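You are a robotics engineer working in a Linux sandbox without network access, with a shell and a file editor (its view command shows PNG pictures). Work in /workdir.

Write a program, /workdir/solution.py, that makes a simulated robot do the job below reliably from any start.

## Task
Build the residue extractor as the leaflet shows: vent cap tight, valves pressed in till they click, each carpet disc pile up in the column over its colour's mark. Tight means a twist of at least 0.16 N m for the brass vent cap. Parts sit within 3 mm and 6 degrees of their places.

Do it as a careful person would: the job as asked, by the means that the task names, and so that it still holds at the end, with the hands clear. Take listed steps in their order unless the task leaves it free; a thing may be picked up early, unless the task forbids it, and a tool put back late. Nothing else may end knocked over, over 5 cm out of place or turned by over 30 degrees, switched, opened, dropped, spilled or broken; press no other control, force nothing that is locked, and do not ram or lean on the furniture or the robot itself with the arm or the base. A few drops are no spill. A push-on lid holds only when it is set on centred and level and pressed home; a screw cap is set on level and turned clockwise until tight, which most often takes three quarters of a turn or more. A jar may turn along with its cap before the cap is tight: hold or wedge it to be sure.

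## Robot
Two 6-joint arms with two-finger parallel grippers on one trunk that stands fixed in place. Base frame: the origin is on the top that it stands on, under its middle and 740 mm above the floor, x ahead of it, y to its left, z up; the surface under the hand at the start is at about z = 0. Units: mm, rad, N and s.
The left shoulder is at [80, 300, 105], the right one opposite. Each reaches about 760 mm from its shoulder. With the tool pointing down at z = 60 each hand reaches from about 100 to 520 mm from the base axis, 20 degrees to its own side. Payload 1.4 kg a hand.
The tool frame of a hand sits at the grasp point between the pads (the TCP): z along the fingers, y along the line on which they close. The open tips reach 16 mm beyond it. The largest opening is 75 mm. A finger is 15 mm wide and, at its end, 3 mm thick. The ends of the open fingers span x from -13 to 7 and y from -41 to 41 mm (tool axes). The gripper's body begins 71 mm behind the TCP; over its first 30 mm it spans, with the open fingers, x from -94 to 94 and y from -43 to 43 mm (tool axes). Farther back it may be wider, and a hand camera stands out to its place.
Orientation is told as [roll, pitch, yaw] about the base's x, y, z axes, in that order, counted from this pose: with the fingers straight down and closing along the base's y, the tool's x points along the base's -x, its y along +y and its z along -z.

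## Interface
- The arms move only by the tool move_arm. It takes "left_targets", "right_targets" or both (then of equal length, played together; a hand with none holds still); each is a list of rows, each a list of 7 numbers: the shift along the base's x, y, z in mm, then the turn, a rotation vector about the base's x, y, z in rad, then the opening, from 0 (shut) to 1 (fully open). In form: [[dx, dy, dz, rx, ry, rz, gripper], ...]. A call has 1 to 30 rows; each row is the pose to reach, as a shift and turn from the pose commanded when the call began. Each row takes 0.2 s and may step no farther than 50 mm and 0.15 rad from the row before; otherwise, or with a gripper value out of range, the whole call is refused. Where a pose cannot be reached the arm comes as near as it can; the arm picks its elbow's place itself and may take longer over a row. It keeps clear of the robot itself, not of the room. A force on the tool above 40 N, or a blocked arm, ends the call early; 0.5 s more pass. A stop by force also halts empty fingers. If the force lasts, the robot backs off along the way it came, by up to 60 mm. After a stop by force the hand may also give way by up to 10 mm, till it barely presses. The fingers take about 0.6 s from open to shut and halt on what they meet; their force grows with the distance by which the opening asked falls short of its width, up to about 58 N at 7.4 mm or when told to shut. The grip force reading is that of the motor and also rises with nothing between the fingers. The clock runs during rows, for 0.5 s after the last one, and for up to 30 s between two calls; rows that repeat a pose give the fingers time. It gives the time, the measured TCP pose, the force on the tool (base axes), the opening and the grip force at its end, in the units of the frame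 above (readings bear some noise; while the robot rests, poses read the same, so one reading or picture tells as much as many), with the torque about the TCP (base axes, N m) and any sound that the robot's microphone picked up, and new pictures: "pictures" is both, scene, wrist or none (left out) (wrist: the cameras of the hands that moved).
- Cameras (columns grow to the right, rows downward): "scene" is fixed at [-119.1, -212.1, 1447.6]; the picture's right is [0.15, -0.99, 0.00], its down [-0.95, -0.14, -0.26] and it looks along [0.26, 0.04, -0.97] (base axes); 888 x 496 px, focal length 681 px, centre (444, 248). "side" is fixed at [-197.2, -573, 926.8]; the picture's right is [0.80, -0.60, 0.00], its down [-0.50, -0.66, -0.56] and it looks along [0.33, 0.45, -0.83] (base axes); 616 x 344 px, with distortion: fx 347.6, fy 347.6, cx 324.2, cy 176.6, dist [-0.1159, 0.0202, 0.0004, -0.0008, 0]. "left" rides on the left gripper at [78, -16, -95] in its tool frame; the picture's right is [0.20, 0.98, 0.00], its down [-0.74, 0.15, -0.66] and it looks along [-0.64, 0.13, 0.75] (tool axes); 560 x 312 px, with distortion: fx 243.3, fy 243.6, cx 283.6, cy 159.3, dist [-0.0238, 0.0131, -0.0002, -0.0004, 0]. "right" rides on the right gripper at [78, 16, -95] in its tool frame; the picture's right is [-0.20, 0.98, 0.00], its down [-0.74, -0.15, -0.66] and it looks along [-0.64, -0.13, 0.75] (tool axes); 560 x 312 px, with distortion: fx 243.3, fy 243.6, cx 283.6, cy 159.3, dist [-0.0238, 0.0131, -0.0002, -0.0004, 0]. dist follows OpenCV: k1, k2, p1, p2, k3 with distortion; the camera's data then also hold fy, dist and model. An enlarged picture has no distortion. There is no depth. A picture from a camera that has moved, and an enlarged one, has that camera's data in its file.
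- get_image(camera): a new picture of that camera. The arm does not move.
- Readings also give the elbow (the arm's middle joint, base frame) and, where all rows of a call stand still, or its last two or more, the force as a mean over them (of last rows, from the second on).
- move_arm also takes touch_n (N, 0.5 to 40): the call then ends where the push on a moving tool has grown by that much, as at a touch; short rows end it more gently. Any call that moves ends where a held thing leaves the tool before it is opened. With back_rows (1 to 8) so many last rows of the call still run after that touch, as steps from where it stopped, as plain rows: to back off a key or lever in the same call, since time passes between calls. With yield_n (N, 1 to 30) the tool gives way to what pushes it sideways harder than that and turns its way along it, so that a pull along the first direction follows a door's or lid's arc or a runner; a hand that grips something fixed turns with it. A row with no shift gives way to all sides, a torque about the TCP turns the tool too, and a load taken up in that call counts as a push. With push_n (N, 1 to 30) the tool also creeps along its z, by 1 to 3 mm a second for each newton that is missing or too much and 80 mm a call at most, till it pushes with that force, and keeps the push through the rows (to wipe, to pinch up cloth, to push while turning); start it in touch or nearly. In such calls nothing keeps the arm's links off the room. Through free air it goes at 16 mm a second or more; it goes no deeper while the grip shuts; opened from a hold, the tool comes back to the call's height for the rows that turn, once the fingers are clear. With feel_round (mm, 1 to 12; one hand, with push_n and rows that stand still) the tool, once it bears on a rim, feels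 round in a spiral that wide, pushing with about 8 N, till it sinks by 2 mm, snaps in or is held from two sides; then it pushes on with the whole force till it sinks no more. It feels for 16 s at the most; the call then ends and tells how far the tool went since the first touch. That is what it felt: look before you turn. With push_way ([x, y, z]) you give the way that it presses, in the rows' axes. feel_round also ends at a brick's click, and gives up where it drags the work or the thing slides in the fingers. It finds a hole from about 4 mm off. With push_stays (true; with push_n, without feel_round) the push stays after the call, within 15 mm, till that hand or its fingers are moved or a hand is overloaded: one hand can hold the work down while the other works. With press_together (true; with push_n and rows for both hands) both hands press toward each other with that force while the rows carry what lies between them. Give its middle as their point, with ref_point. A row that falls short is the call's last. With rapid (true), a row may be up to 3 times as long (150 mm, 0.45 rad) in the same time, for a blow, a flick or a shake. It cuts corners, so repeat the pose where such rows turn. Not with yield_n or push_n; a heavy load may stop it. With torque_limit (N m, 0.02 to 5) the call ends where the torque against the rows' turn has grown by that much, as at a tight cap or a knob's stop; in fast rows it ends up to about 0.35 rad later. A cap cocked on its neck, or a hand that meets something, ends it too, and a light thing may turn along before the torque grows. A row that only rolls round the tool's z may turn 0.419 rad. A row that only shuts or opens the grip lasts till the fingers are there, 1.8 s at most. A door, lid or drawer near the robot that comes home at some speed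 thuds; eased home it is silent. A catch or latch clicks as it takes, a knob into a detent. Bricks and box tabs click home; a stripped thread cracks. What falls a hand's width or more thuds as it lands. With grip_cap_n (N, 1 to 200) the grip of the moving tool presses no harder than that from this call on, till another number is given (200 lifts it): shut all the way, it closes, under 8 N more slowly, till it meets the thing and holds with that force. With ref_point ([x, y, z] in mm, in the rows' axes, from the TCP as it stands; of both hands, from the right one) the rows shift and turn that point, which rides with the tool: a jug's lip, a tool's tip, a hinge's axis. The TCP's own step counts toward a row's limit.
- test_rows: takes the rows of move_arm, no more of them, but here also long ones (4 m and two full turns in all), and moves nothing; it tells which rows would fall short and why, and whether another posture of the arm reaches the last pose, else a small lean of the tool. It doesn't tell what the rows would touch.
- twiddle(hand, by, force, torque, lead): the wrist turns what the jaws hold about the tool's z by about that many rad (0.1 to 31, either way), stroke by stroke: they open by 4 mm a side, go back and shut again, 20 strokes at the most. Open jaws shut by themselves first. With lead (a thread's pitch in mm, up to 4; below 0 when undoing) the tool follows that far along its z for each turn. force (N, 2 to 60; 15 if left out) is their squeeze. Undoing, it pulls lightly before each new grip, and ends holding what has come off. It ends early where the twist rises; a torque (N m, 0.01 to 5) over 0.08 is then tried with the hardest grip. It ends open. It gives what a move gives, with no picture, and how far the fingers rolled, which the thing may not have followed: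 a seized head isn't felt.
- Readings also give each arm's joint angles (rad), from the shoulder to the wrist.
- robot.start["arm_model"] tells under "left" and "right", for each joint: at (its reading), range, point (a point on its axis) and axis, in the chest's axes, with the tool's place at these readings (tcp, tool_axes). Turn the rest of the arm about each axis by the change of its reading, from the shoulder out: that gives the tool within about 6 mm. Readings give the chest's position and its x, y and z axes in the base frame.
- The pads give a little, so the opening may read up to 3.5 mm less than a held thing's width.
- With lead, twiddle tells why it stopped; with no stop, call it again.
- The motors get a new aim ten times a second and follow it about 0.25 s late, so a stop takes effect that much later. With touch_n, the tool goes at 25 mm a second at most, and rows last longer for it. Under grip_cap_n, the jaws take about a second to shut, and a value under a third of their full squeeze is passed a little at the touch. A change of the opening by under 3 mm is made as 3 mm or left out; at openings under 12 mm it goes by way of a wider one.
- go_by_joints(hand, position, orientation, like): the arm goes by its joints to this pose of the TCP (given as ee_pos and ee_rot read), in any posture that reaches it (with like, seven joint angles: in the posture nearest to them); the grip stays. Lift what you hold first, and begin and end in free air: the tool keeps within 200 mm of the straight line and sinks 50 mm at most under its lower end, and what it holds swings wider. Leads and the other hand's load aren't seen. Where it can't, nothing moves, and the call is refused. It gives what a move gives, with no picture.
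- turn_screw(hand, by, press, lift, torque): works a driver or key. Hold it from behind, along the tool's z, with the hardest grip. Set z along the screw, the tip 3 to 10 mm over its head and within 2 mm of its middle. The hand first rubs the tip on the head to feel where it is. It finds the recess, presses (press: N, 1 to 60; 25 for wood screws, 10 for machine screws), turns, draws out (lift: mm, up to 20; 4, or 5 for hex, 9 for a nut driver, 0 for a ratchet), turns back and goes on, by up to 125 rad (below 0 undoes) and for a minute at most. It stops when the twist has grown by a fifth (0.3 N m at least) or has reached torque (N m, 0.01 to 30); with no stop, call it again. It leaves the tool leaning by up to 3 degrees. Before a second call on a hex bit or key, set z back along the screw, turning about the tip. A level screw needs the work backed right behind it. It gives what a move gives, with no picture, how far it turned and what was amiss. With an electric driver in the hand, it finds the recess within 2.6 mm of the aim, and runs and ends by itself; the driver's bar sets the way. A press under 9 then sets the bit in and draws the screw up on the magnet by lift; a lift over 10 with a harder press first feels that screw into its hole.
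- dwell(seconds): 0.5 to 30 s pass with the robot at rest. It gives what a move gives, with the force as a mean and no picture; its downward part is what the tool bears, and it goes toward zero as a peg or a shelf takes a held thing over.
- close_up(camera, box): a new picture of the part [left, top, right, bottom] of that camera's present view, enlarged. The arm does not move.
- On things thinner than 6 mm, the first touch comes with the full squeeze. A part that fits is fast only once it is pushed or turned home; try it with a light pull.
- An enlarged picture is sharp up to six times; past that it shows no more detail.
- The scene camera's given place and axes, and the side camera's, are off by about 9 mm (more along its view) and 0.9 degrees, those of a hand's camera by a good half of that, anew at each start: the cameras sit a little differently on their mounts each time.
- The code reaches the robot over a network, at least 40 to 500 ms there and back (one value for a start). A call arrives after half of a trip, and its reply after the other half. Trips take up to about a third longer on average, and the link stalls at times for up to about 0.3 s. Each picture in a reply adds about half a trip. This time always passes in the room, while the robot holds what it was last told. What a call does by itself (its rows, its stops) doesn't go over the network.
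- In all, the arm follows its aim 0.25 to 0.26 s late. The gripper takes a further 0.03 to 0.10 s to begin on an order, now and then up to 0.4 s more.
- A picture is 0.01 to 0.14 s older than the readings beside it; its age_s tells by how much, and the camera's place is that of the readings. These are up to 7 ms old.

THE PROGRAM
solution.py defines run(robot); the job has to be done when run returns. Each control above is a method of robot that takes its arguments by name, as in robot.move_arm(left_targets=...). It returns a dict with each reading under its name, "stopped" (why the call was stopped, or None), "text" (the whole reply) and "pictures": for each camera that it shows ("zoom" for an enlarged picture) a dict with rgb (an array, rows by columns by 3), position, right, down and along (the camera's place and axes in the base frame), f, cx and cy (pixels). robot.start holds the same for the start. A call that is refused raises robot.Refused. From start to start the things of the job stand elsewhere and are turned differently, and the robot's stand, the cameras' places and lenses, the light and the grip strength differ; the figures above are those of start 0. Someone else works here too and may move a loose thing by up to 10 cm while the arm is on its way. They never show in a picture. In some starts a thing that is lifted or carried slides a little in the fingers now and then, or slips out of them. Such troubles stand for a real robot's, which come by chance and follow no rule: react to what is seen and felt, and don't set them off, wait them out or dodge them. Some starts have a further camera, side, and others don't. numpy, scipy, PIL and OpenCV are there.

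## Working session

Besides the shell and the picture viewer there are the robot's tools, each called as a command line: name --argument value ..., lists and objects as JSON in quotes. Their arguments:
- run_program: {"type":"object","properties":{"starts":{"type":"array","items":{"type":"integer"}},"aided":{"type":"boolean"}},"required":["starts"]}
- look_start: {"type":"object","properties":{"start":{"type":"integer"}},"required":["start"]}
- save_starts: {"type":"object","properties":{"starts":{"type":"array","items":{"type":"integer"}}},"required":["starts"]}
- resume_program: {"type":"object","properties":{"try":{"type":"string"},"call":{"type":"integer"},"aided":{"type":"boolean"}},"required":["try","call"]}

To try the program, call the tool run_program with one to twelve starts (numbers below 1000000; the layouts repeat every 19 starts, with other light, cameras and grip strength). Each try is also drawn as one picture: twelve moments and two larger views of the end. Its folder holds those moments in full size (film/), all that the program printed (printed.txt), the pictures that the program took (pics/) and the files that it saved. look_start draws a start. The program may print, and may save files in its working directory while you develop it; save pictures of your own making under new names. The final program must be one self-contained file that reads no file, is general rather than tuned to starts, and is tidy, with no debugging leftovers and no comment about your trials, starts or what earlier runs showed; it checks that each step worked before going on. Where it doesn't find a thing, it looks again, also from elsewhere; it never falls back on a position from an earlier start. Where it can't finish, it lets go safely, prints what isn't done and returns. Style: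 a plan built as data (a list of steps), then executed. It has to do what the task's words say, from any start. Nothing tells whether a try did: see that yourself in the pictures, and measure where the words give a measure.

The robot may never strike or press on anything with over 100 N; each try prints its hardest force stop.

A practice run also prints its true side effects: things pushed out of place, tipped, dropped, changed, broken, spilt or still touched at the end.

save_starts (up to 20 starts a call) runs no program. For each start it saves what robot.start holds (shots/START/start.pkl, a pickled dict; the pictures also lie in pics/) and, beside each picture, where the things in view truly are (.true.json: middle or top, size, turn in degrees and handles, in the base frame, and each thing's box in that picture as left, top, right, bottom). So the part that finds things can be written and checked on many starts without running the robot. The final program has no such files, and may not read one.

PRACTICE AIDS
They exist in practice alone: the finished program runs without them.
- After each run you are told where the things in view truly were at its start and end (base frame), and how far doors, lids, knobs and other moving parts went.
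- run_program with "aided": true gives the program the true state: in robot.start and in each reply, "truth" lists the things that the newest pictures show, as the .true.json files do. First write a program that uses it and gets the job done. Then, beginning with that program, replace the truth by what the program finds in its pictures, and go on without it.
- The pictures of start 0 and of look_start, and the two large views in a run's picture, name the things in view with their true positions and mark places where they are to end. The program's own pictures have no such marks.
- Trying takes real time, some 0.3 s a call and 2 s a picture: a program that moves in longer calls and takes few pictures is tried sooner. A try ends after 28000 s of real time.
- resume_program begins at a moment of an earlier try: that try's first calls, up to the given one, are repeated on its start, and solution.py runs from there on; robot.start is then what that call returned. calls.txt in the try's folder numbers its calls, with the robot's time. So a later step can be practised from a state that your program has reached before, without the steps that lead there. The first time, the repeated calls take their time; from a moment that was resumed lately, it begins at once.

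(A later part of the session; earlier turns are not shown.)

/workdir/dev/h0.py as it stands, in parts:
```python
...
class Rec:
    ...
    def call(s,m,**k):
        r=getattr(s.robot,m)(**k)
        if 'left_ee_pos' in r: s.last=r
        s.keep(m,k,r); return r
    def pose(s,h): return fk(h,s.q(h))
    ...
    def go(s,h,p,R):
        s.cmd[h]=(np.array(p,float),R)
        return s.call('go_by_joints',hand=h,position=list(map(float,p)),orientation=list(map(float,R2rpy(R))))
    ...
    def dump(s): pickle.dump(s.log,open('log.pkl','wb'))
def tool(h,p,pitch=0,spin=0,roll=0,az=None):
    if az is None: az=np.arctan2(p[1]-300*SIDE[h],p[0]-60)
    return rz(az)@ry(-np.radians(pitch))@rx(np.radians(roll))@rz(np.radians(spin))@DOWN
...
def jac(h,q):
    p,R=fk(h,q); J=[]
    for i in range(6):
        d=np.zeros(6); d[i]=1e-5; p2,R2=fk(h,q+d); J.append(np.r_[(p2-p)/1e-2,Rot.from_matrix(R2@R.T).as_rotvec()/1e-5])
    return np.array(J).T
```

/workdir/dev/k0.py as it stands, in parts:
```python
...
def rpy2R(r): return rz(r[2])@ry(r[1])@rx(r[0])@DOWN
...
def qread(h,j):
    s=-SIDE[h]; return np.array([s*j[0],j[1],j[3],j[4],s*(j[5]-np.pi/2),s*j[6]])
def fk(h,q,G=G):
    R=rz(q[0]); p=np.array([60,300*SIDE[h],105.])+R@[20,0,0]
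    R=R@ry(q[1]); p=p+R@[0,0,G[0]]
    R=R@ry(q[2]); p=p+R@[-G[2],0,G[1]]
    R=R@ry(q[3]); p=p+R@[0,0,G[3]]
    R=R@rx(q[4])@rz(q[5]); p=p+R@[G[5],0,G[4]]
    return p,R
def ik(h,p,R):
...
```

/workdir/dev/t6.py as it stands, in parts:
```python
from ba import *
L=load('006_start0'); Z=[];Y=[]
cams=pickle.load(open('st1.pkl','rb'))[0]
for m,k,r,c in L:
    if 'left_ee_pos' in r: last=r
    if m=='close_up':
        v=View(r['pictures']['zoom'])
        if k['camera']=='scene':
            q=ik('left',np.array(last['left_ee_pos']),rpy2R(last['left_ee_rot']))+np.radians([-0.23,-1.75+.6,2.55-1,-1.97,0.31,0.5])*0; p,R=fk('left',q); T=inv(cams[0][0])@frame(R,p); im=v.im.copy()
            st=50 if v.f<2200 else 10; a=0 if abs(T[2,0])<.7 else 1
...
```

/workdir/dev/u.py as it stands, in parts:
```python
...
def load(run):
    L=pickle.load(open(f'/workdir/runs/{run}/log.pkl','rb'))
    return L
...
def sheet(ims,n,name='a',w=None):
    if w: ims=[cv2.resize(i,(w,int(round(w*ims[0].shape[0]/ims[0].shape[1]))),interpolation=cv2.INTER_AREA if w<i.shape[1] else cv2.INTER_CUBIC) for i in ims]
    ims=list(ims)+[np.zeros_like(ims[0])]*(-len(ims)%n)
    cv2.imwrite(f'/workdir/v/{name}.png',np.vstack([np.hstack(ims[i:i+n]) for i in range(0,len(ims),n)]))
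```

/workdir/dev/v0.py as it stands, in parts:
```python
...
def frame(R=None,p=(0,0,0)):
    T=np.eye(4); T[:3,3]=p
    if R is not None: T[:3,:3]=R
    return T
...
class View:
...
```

View /workdir/v/a.png

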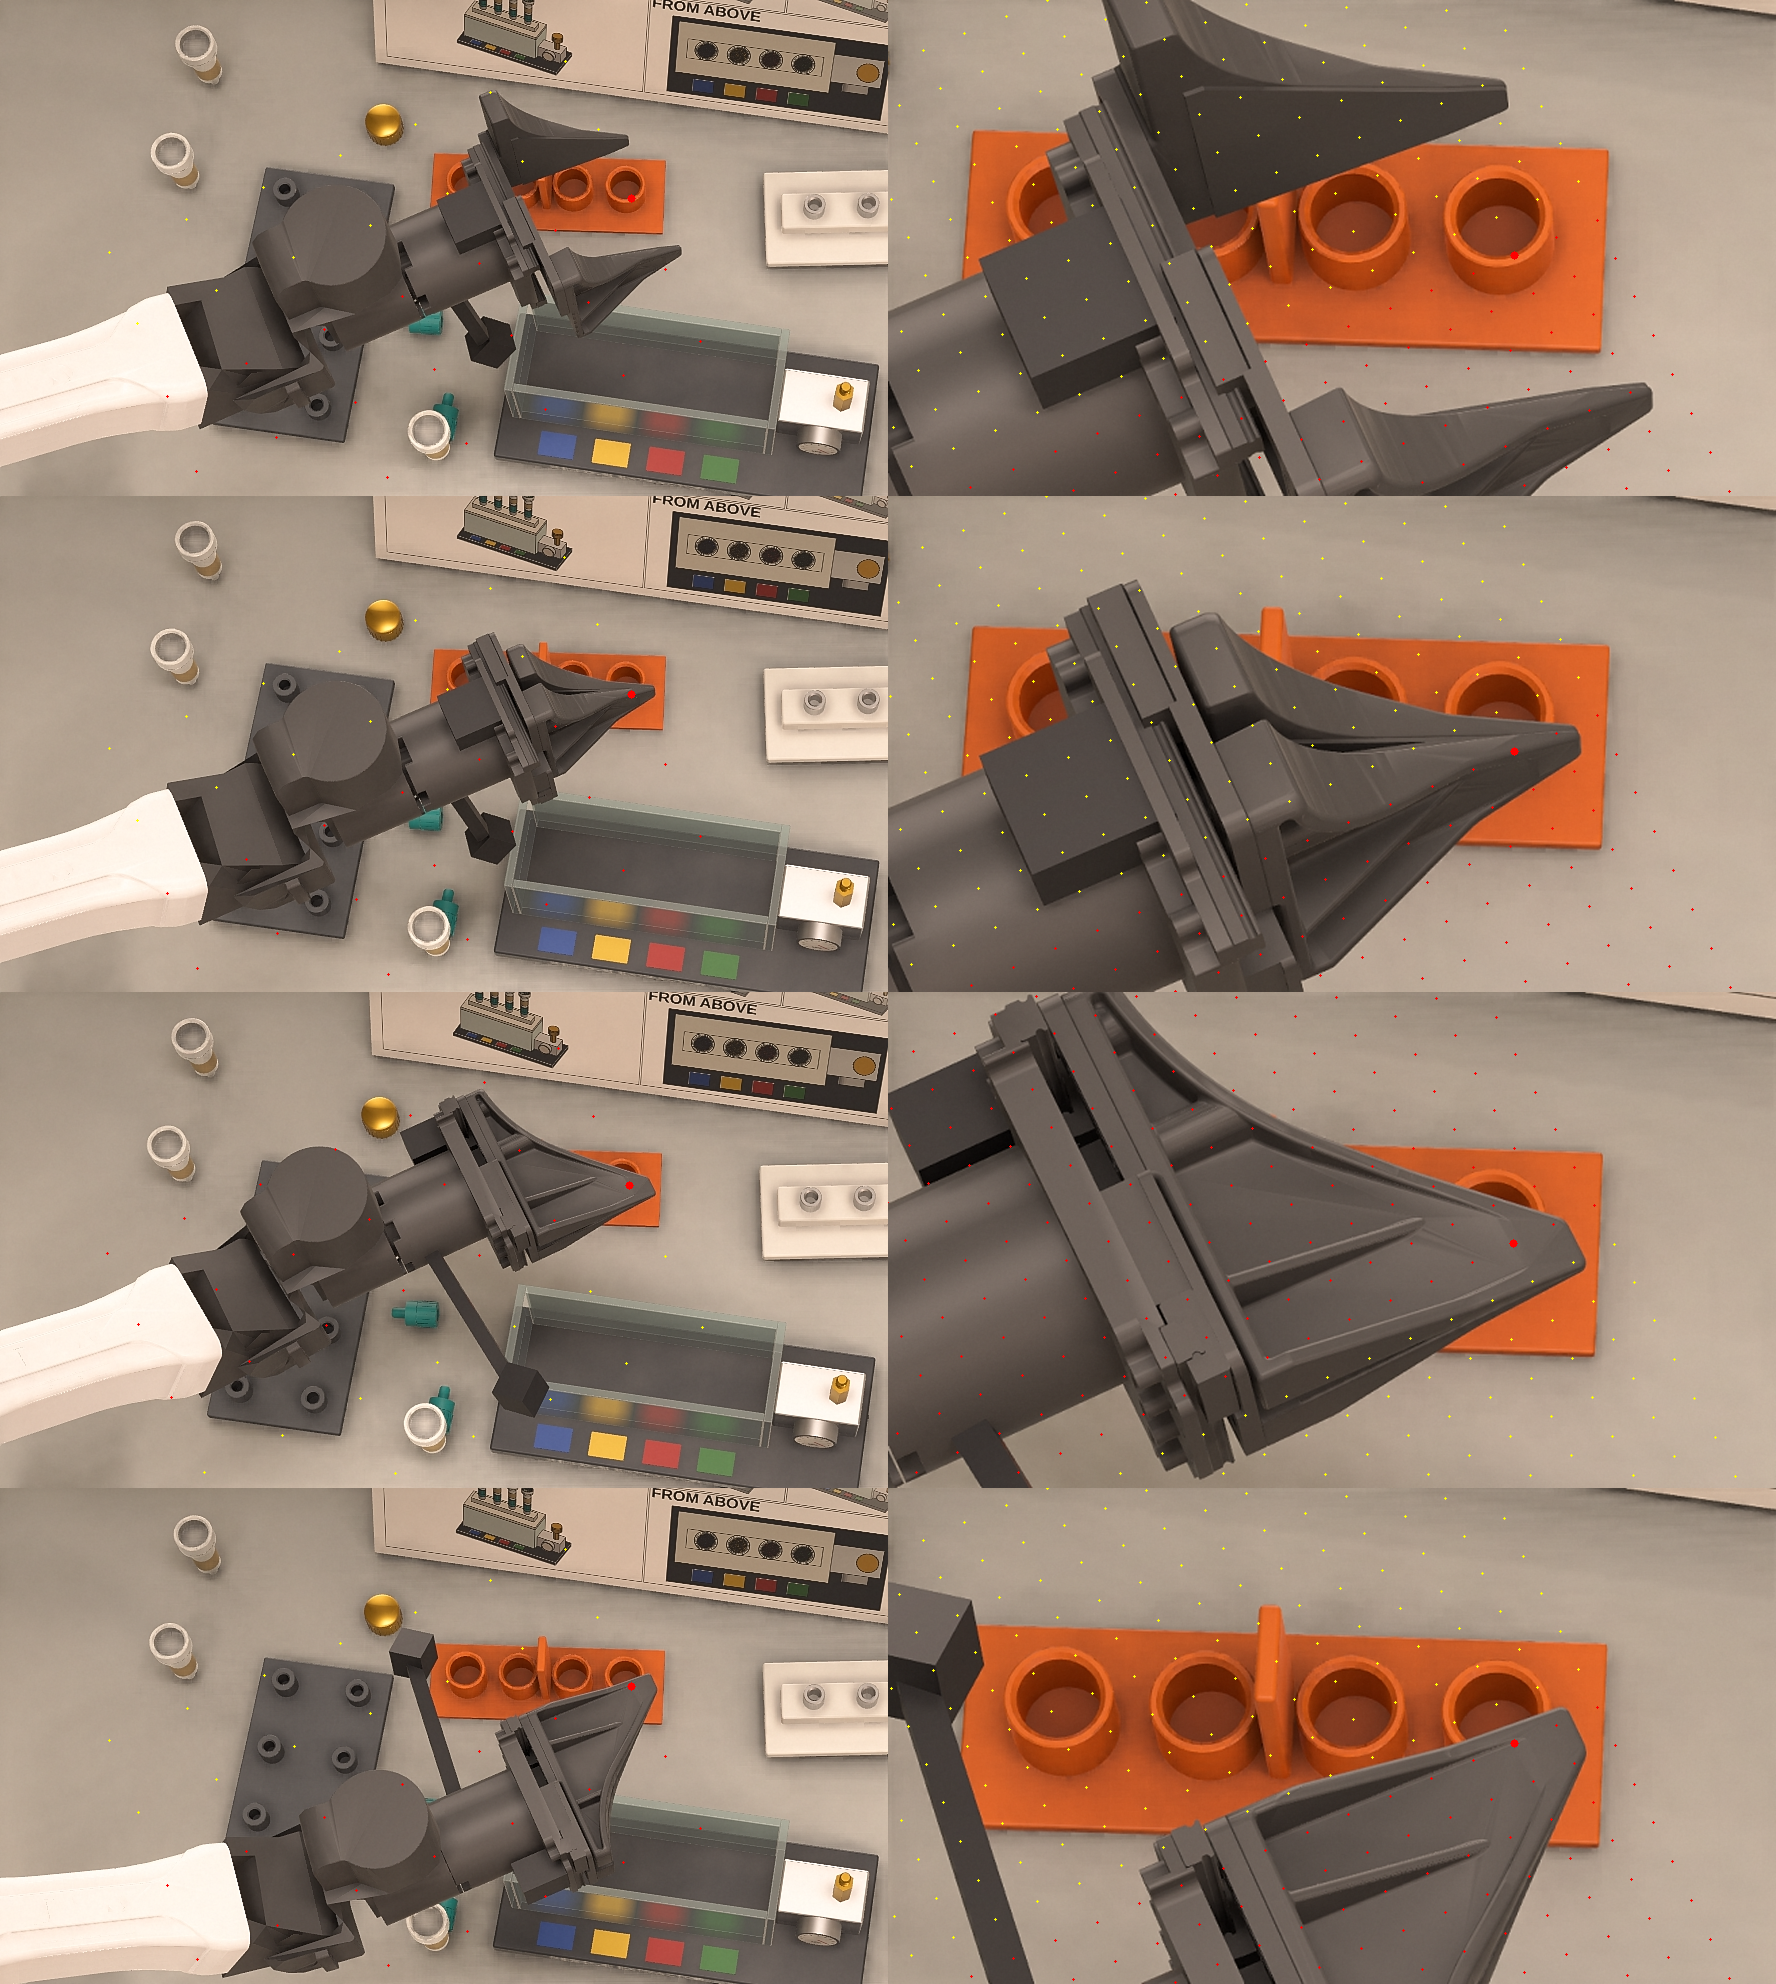

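View /workdir/v/b.png

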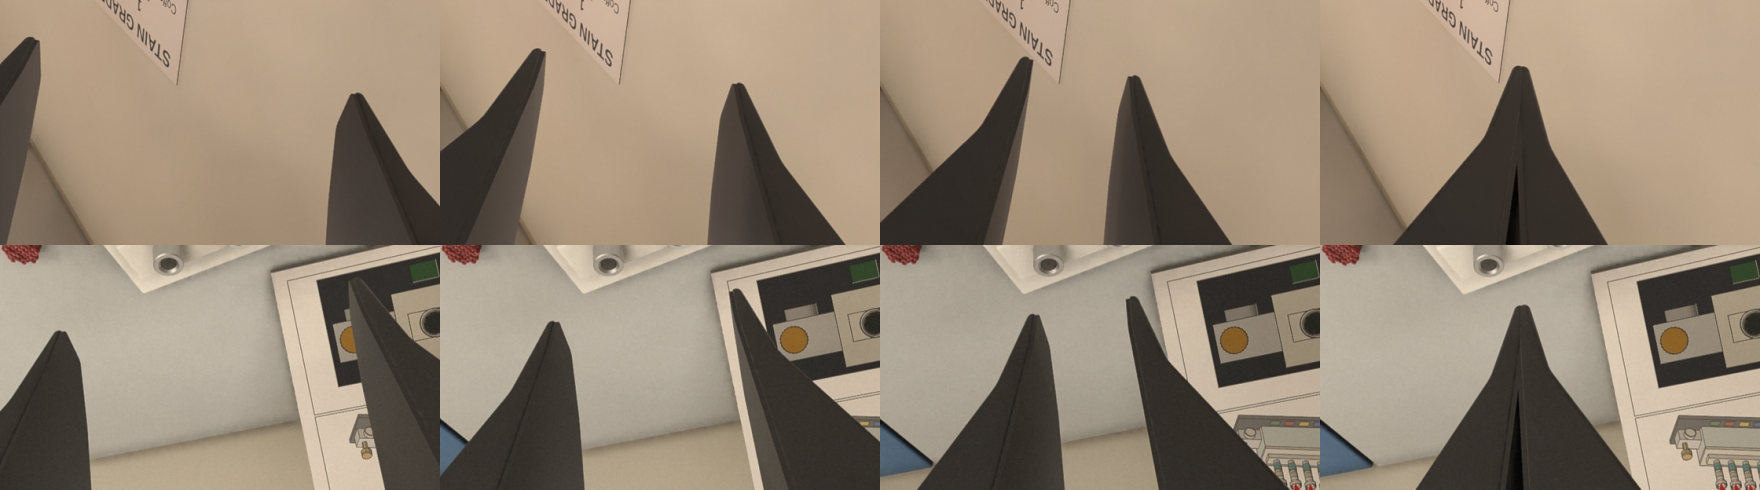

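```bash
cd /workdir/dev; cat > t7.py <<'E'
from ba import *
L=load('006_start0'); V=[]
cams=pickle.load(open('st1.pkl','rb'))[0]
for m,k,r,c in L:
    if 'left_ee_pos' in r: last=r
    if m=='close_up' and k['camera']=='scene':
        v=View(r['pictures']['zoom'])
        q=ik('left',np.array(last['left_ee_pos']),rpy2R(last['left_ee_rot']))+np.radians([-0.31,-0.29,0.87,-1.4,0.21,0.45]); p,R=fk('left',q); V.append((v,inv(cams[0][0])@frame(R,p),last['left_opening']))
def rect(i,a,off,z0,z1,w0,w1,s,st=10):
    v,T,o=V[i]; Zs,Ws=np.meshgrid(np.arange(z0,z1,1/s),np.arange(w0,w1,1/s)); X=np.zeros(Zs.shape+(3,)); X[...,2]=Zs; X[...,a]=Ws; X[...,1-a]=off
    im=cv2.remap(v.im,v.px(ap(T,X)).astype(np.float32),None,cv2.INTER_CUBIC); im=np.clip(im*1.5,0,255).astype(np.uint8)
    for z in range(-400,41,st):
        for w in range(-200,201,st): cv2.circle(im,(int((z-z0)*s),int((w-w0)*s)),3 if z==0 and w==0 else 2 if z%(5*st)==0 and w%(5*st)==0 else 1,(0,255,255),-1)
    cv2.putText(im,f'{i} {"xy"[1-a]}={off} view {np.round(T[2,:3],2)} z{z0} w{w0}',(5,15),0,.5,(255,255,255)); return im
sheet([rect(5,0,0,-110,30,-100,20,6),rect(9,0,37.5*np.sign(V[9][1][2,1]),-110,30,-80,40,6),rect(3,1,0,-110,30,-60,60,6),rect(4,0,0,-370,50,-180,180,2,20)],2)
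E
python3 t7.py
```

```text
(no output)
```

View /workdir/v/a.png

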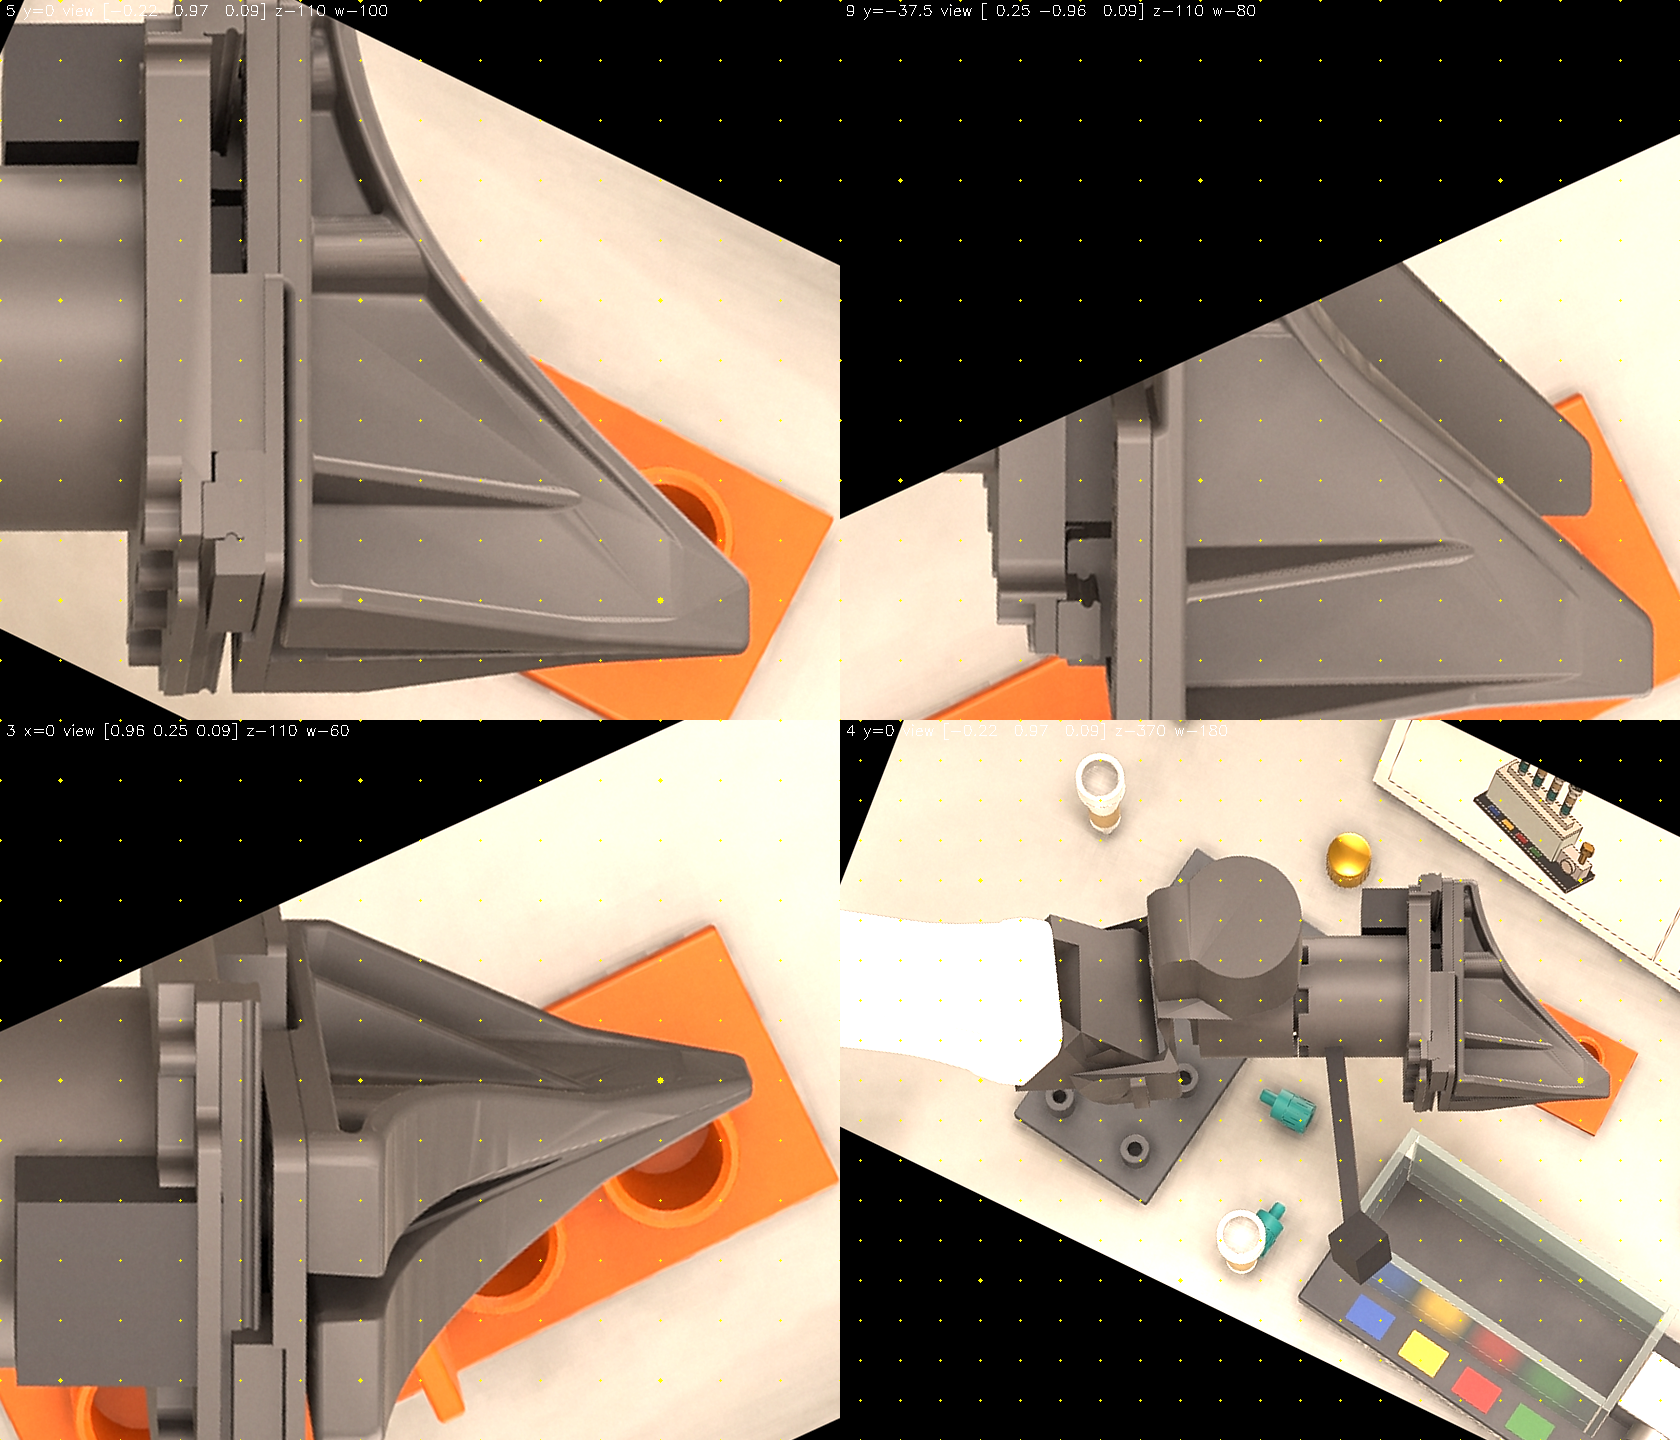

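```bash
cd /workdir/dev; cat >> h0.py <<'E'
def qfuse(h,r):
    q=qread(h,r[h+'_joint angles']); p,R=fk(h,q); J=jac(h,q)
    A=np.vstack([np.eye(6)/.0006,J[:3]*1000/.1,J[3:]/.0006]); b=np.r_[np.zeros(6),(r[h+'_ee_pos']-p)/.1,Rot.from_matrix(rpy2R(r[h+'_ee_rot'])@R.T).as_rotvec()/.0006]
    return q+np.linalg.lstsq(A,b,rcond=None)[0]
Rec.q=lambda s,h: qfuse(h,s.last)
def qrows(r,h,Q,g=None,**k):
    P=[fk(h,q) for q in Q]
    if g is not None: r.grip[h]=g
    rows=r.rows(h,P,r.grip[h]); r.cmd[h]=P[-1]; return r.call('move_arm',**{h+'_targets':rows},**k)
E
cat > ../solution.py <<'E'
import sys,os,time; sys.path.insert(0,'/workdir/dev')
from h0 import *
np.set_printoptions(suppress=True,linewidth=200,precision=1)
def run(robot):
    r=Rec(robot); rng=np.random.default_rng(0); h='right'; D=[]
    try:
        p=np.array([330,-180,170]); R=tool(h,p,30); r.go(h,p,R); q0=ik(h,*r.cmd[h]); w=np.array([.007,.019,.019,.02,.018,.013])
        qrows(r,h,[r.q(h)])
        for t in range(140):
            m='ABCDE'[t%5]; q=r.q(h); d=rng.normal(0,1,6)*rng.choice([.003,.008,.02]); d-=(q-q0)*.2; qt=q+d; s=np.sign(d)*(abs(d)>.0007)
            if m=='A': Q=[qt+w*s]*3+[qt]
            if m=='B': Q=[qt+w*s*a for a in (0,1.6,-1.45,1.3,-1.15,1.0,-.85,0)]
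            if m=='C': Q=[qt-(w*1.3+.008)*s]*2+[qt+w*s*.2,qt+w*s,qt+w*s,qt]
            if m=='D': Q=[qt+w*s]*1+[qt]
            if m=='E': Q=[qt+w*s*a for a in (0,1.7,-1.5,1.3,-1.2,1.1,-1,.9,-.8,.7,-.6,.5,-.3,0)]
            qrows(r,h,Q); D.append((m,d,r.q(h)-qt,r.pose(h)[0]-fk(h,qt)[0]))
    finally: pickle.dump(D,open('D.pkl','wb'))
E
cat > t8.py <<'E'
import pickle,numpy as np,sys
np.set_printoptions(suppress=True,linewidth=200,precision=1)
for run in sys.argv[1:]:
  D=pickle.load(open(f'../runs/{run}/D.pkl','rb'))
  for m in sorted({d[0] for d in D}):
    d,e,p=[np.array([x[i] for x in D if x[0]==m]) for i in (1,2,3)]; s=np.sign(d)
    print(run,m,'pos rms',np.sqrt((p**2).mean(0)),'bias',e.mean(0)*1000)
    for lo,hi in((.0007,.004),(.004,.012),(.012,1)):
        k=(abs(d)>lo)&(abs(d)<=hi); E=np.where(k,e*s,np.nan)*1000; print('      ',lo,np.nanmean(E,0),np.nanstd(E,0))
E
```

```text
(no output)
```

run_program --starts '[0,19]'

```text
start 0: the program crashed; ended at 4 s after 4 calls; force stops 0; side effects: none; picture: runs/007_start0/film.png
truly, at the start (base frame, mm): orange vial rack middle [435.0, -8.0, 31.0], turned -83.0 degrees; white extractor lid middle [452.0, -270.0, 21.0], turned -80.0 degrees; collecting vial middle [157.0, -217.0, 28.0], turned -144.0 degrees; filter column middle [489.0, 264.0, 34.0], turned -159.0 degrees; blue carpet disc middle [206.0, -507.0, 7.0], turned -50.0 degrees; collecting vial middle [134.0, -425.0, 28.0], turned 143.0 degrees; filter column middle [402.0, 263.0, 34.0], turned 126.0 degrees; yellow carpet disc middle [401.0, -402.0, 10.0], turned -180.0 degrees; collecting vial middle [139.0, -99.0, 28.0], turned 180.0 degrees; filter column middle [222.0, 36.0, 34.0], turned -166.0 degrees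; red carpet disc middle [454.0, -411.0, 7.0], turned -65.0 degrees; collecting vial middle [244.0, -337.0, 28.0], turned -111.0 degrees; filter column middle [95.0, 114.0, 34.0], turned 6.0 degrees; green carpet disc middle [420.0, -458.0, 7.0], turned 37.0 degrees; teal flow valve middle [179.0, -35.0, 10.0], turned -144.0 degrees; teal flow valve middle [318.0, 69.0, 10.0], turned -85.0 degrees
truly, at the end (base frame, mm): orange vial rack middle [435.0, -8.0, 31.0], turned -83.0 degrees; white extractor lid middle [452.0, -270.0, 21.0], turned -80.0 degrees; collecting vial middle [157.0, -217.0, 28.0], turned -144.0 degrees; filter column middle [489.0, 264.0, 34.0], turned -159.0 degrees; blue carpet disc middle [206.0, -507.0, 7.0], turned -50.0 degrees; collecting vial middle [134.0, -425.0, 28.0], turned 143.0 degrees; filter column middle [402.0, 263.0, 34.0], turned 126.0 degrees; yellow carpet disc middle [401.0, -402.0, 10.0], turned -180.0 degrees; collecting vial middle [139.0, -99.0, 28.0], turned 180.0 degrees; filter column middle [222.0, 36.0, 34.0], turned -166.0 degrees; red carpet disc middle [454.0, -411.0, 7.0], turned -65.0 degrees; collecting vial middle [244.0, -337.0, 28.0], turned -111.0 degrees; filter column middle [95.0, 114.0, 34.0], turned 6.0 degrees; green carpet disc middle [420.0, -458.0, 7.0], turned 37.0 degrees; teal flow valve middle [179.0, -35.0, 10.0], turned -144.0 degrees; teal flow valve middle [318.0, 69.0, 10.0], turned -85.0 degrees
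Traceback (most recent call last):
  File "solution.py", line 16, in run
    qrows(r,h,Q); D.append((m,d,r.q(h)-qt,r.pose(h)[0]-fk(h,qt)[0]))
    ~~~~~^^^^^^^
  File "/workdir/dev/h0.py", line 92, in qrows
    rows=r.rows(h,P,r.grip[h]); r.cmd[h]=P[-1]; return r.call('move_arm',**{h+'_targets':rows},**k)
                                                       ~~~~~~^^^^^^^^^^^^^^^^^^^^^^^^^^^^^^^^^^^^^^
  File "/workdir/dev/h0.py", line 11, in call
    r=getattr(s.robot,m)(**k)
Refused: row 3 steps farther than a row can; nothing moved

start 19: the program crashed; ended at 4 s after 4 calls; force stops 0; side effects: none; picture: runs/007_start19/film.png
truly, at the start (base frame, mm): orange vial rack middle [435.0, -8.0, 31.0], turned -83.0 degrees; white extractor lid middle [452.0, -270.0, 21.0], turned -80.0 degrees; collecting vial middle [157.0, -217.0, 28.0], turned -144.0 degrees; filter column middle [489.0, 264.0, 34.0], turned -159.0 degrees; blue carpet disc middle [206.0, -507.0, 7.0], turned -50.0 degrees; collecting vial middle [134.0, -425.0, 28.0], turned 143.0 degrees; filter column middle [402.0, 263.0, 34.0], turned 126.0 degrees; yellow carpet disc middle [401.0, -402.0, 10.0], turned -180.0 degrees; collecting vial middle [139.0, -99.0, 28.0], turned 180.0 degrees; filter column middle [222.0, 36.0, 34.0], turned -166.0 degrees; red carpet disc middle [454.0, -411.0, 7.0], turned -65.0 degrees; collecting vial middle [244.0, -337.0, 28.0], turned -111.0 degrees; filter column middle [95.0, 114.0, 34.0], turned 6.0 degrees; green carpet disc middle [420.0, -458.0, 7.0], turned 37.0 degrees; teal flow valve middle [179.0, -35.0, 10.0], turned -144.0 degrees; teal flow valve middle [318.0, 69.0, 10.0], turned -85.0 degrees
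truly, at the end (base frame, mm): orange vial rack middle [435.0, -8.0, 31.0], turned -83.0 degrees; white extractor lid middle [452.0, -270.0, 21.0], turned -80.0 degrees; collecting vial middle [157.0, -217.0, 28.0], turned -144.0 degrees; filter column middle [489.0, 264.0, 34.0], turned -159.0 degrees; blue carpet disc middle [206.0, -507.0, 7.0], turned -50.0 degrees; collecting vial middle [134.0, -425.0, 28.0], turned 143.0 degrees; filter column middle [402.0, 263.0, 34.0], turned 126.0 degrees; yellow carpet disc middle [401.0, -402.0, 10.0], turned -180.0 degrees; collecting vial middle [139.0, -99.0, 28.0], turned 180.0 degrees; filter column middle [222.0, 36.0, 34.0], turned -166.0 degrees; red carpet disc middle [454.0, -411.0, 7.0], turned -65.0 degrees; collecting vial middle [244.0, -337.0, 28.0], turned -111.0 degrees; filter column middle [95.0, 114.0, 34.0], turned 6.0 degrees; green carpet disc middle [420.0, -458.0, 7.0], turned 37.0 degrees; teal flow valve middle [179.0, -35.0, 10.0], turned -144.0 degrees; teal flow valve middle [318.0, 69.0, 10.0], turned -85.0 degrees
Traceback (most recent call last):
  File "solution.py", line 16, in run
    qrows(r,h,Q); D.append((m,d,r.q(h)-qt,r.pose(h)[0]-fk(h,qt)[0]))
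    ~~~~~^^^^^^^
  File "/workdir/dev/h0.py", line 92, in qrows
    rows=r.rows(h,P,r.grip[h]); r.cmd[h]=P[-1]; return r.call('move_arm',**{h+'_targets':rows},**k)
                                                       ~~~~~~^^^^^^^^^^^^^^^^^^^^^^^^^^^^^^^^^^^^^^
  File "/workdir/dev/h0.py", line 11, in call
    r=getattr(s.robot,m)(**k)
Refused: row 3 steps farther than a row can; nothing moved
```

```bash
cd /workdir/dev; python3 t8.py 007_start0 007_start19
```

```text
007_start0 A pos rms [1.  0.2 0.6] bias [ 1.8 -0.2  1.2  3.1  2.5  1.4]
       0.0007 [ 1.8  0.2  nan  nan -2.5  nan] [ 0.  0. nan nan  0. nan]
       0.004 [ nan  nan  1.2 -3.1  nan  nan] [nan nan  0.  0. nan nan]
       0.012 [nan nan nan nan nan nan] [nan nan nan nan nan nan]
007_start19 A pos rms [0.7 0.8 1.4] bias [-0.9  1.2  2.7  2.2  1.2 -1. ]
       0.0007 [-0.9 -1.2  nan  nan -1.2  nan] [ 0.  0. nan nan  0. nan]
       0.004 [ nan  nan  2.7 -2.2  nan  nan] [nan nan  0.  0. nan nan]
       0.012 [nan nan nan nan nan nan] [nan nan nan nan nan nan]
/workdir/dev/t8.py:9: RuntimeWarning: Mean of empty slice
  k=(abs(d)>lo)&(abs(d)<=hi); E=np.where(k,e*s,np.nan)*1000; print('      ',lo,np.nanmean(E,0),np.nanstd(E,0))
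numpy/lib/_nanfunctions_impl.py:2015: RuntimeWarning: Degrees of freedom <= 0 for slice.
  var = nanvar(a, axis=axis, dtype=dtype, out=out, ddof=ddof,
```

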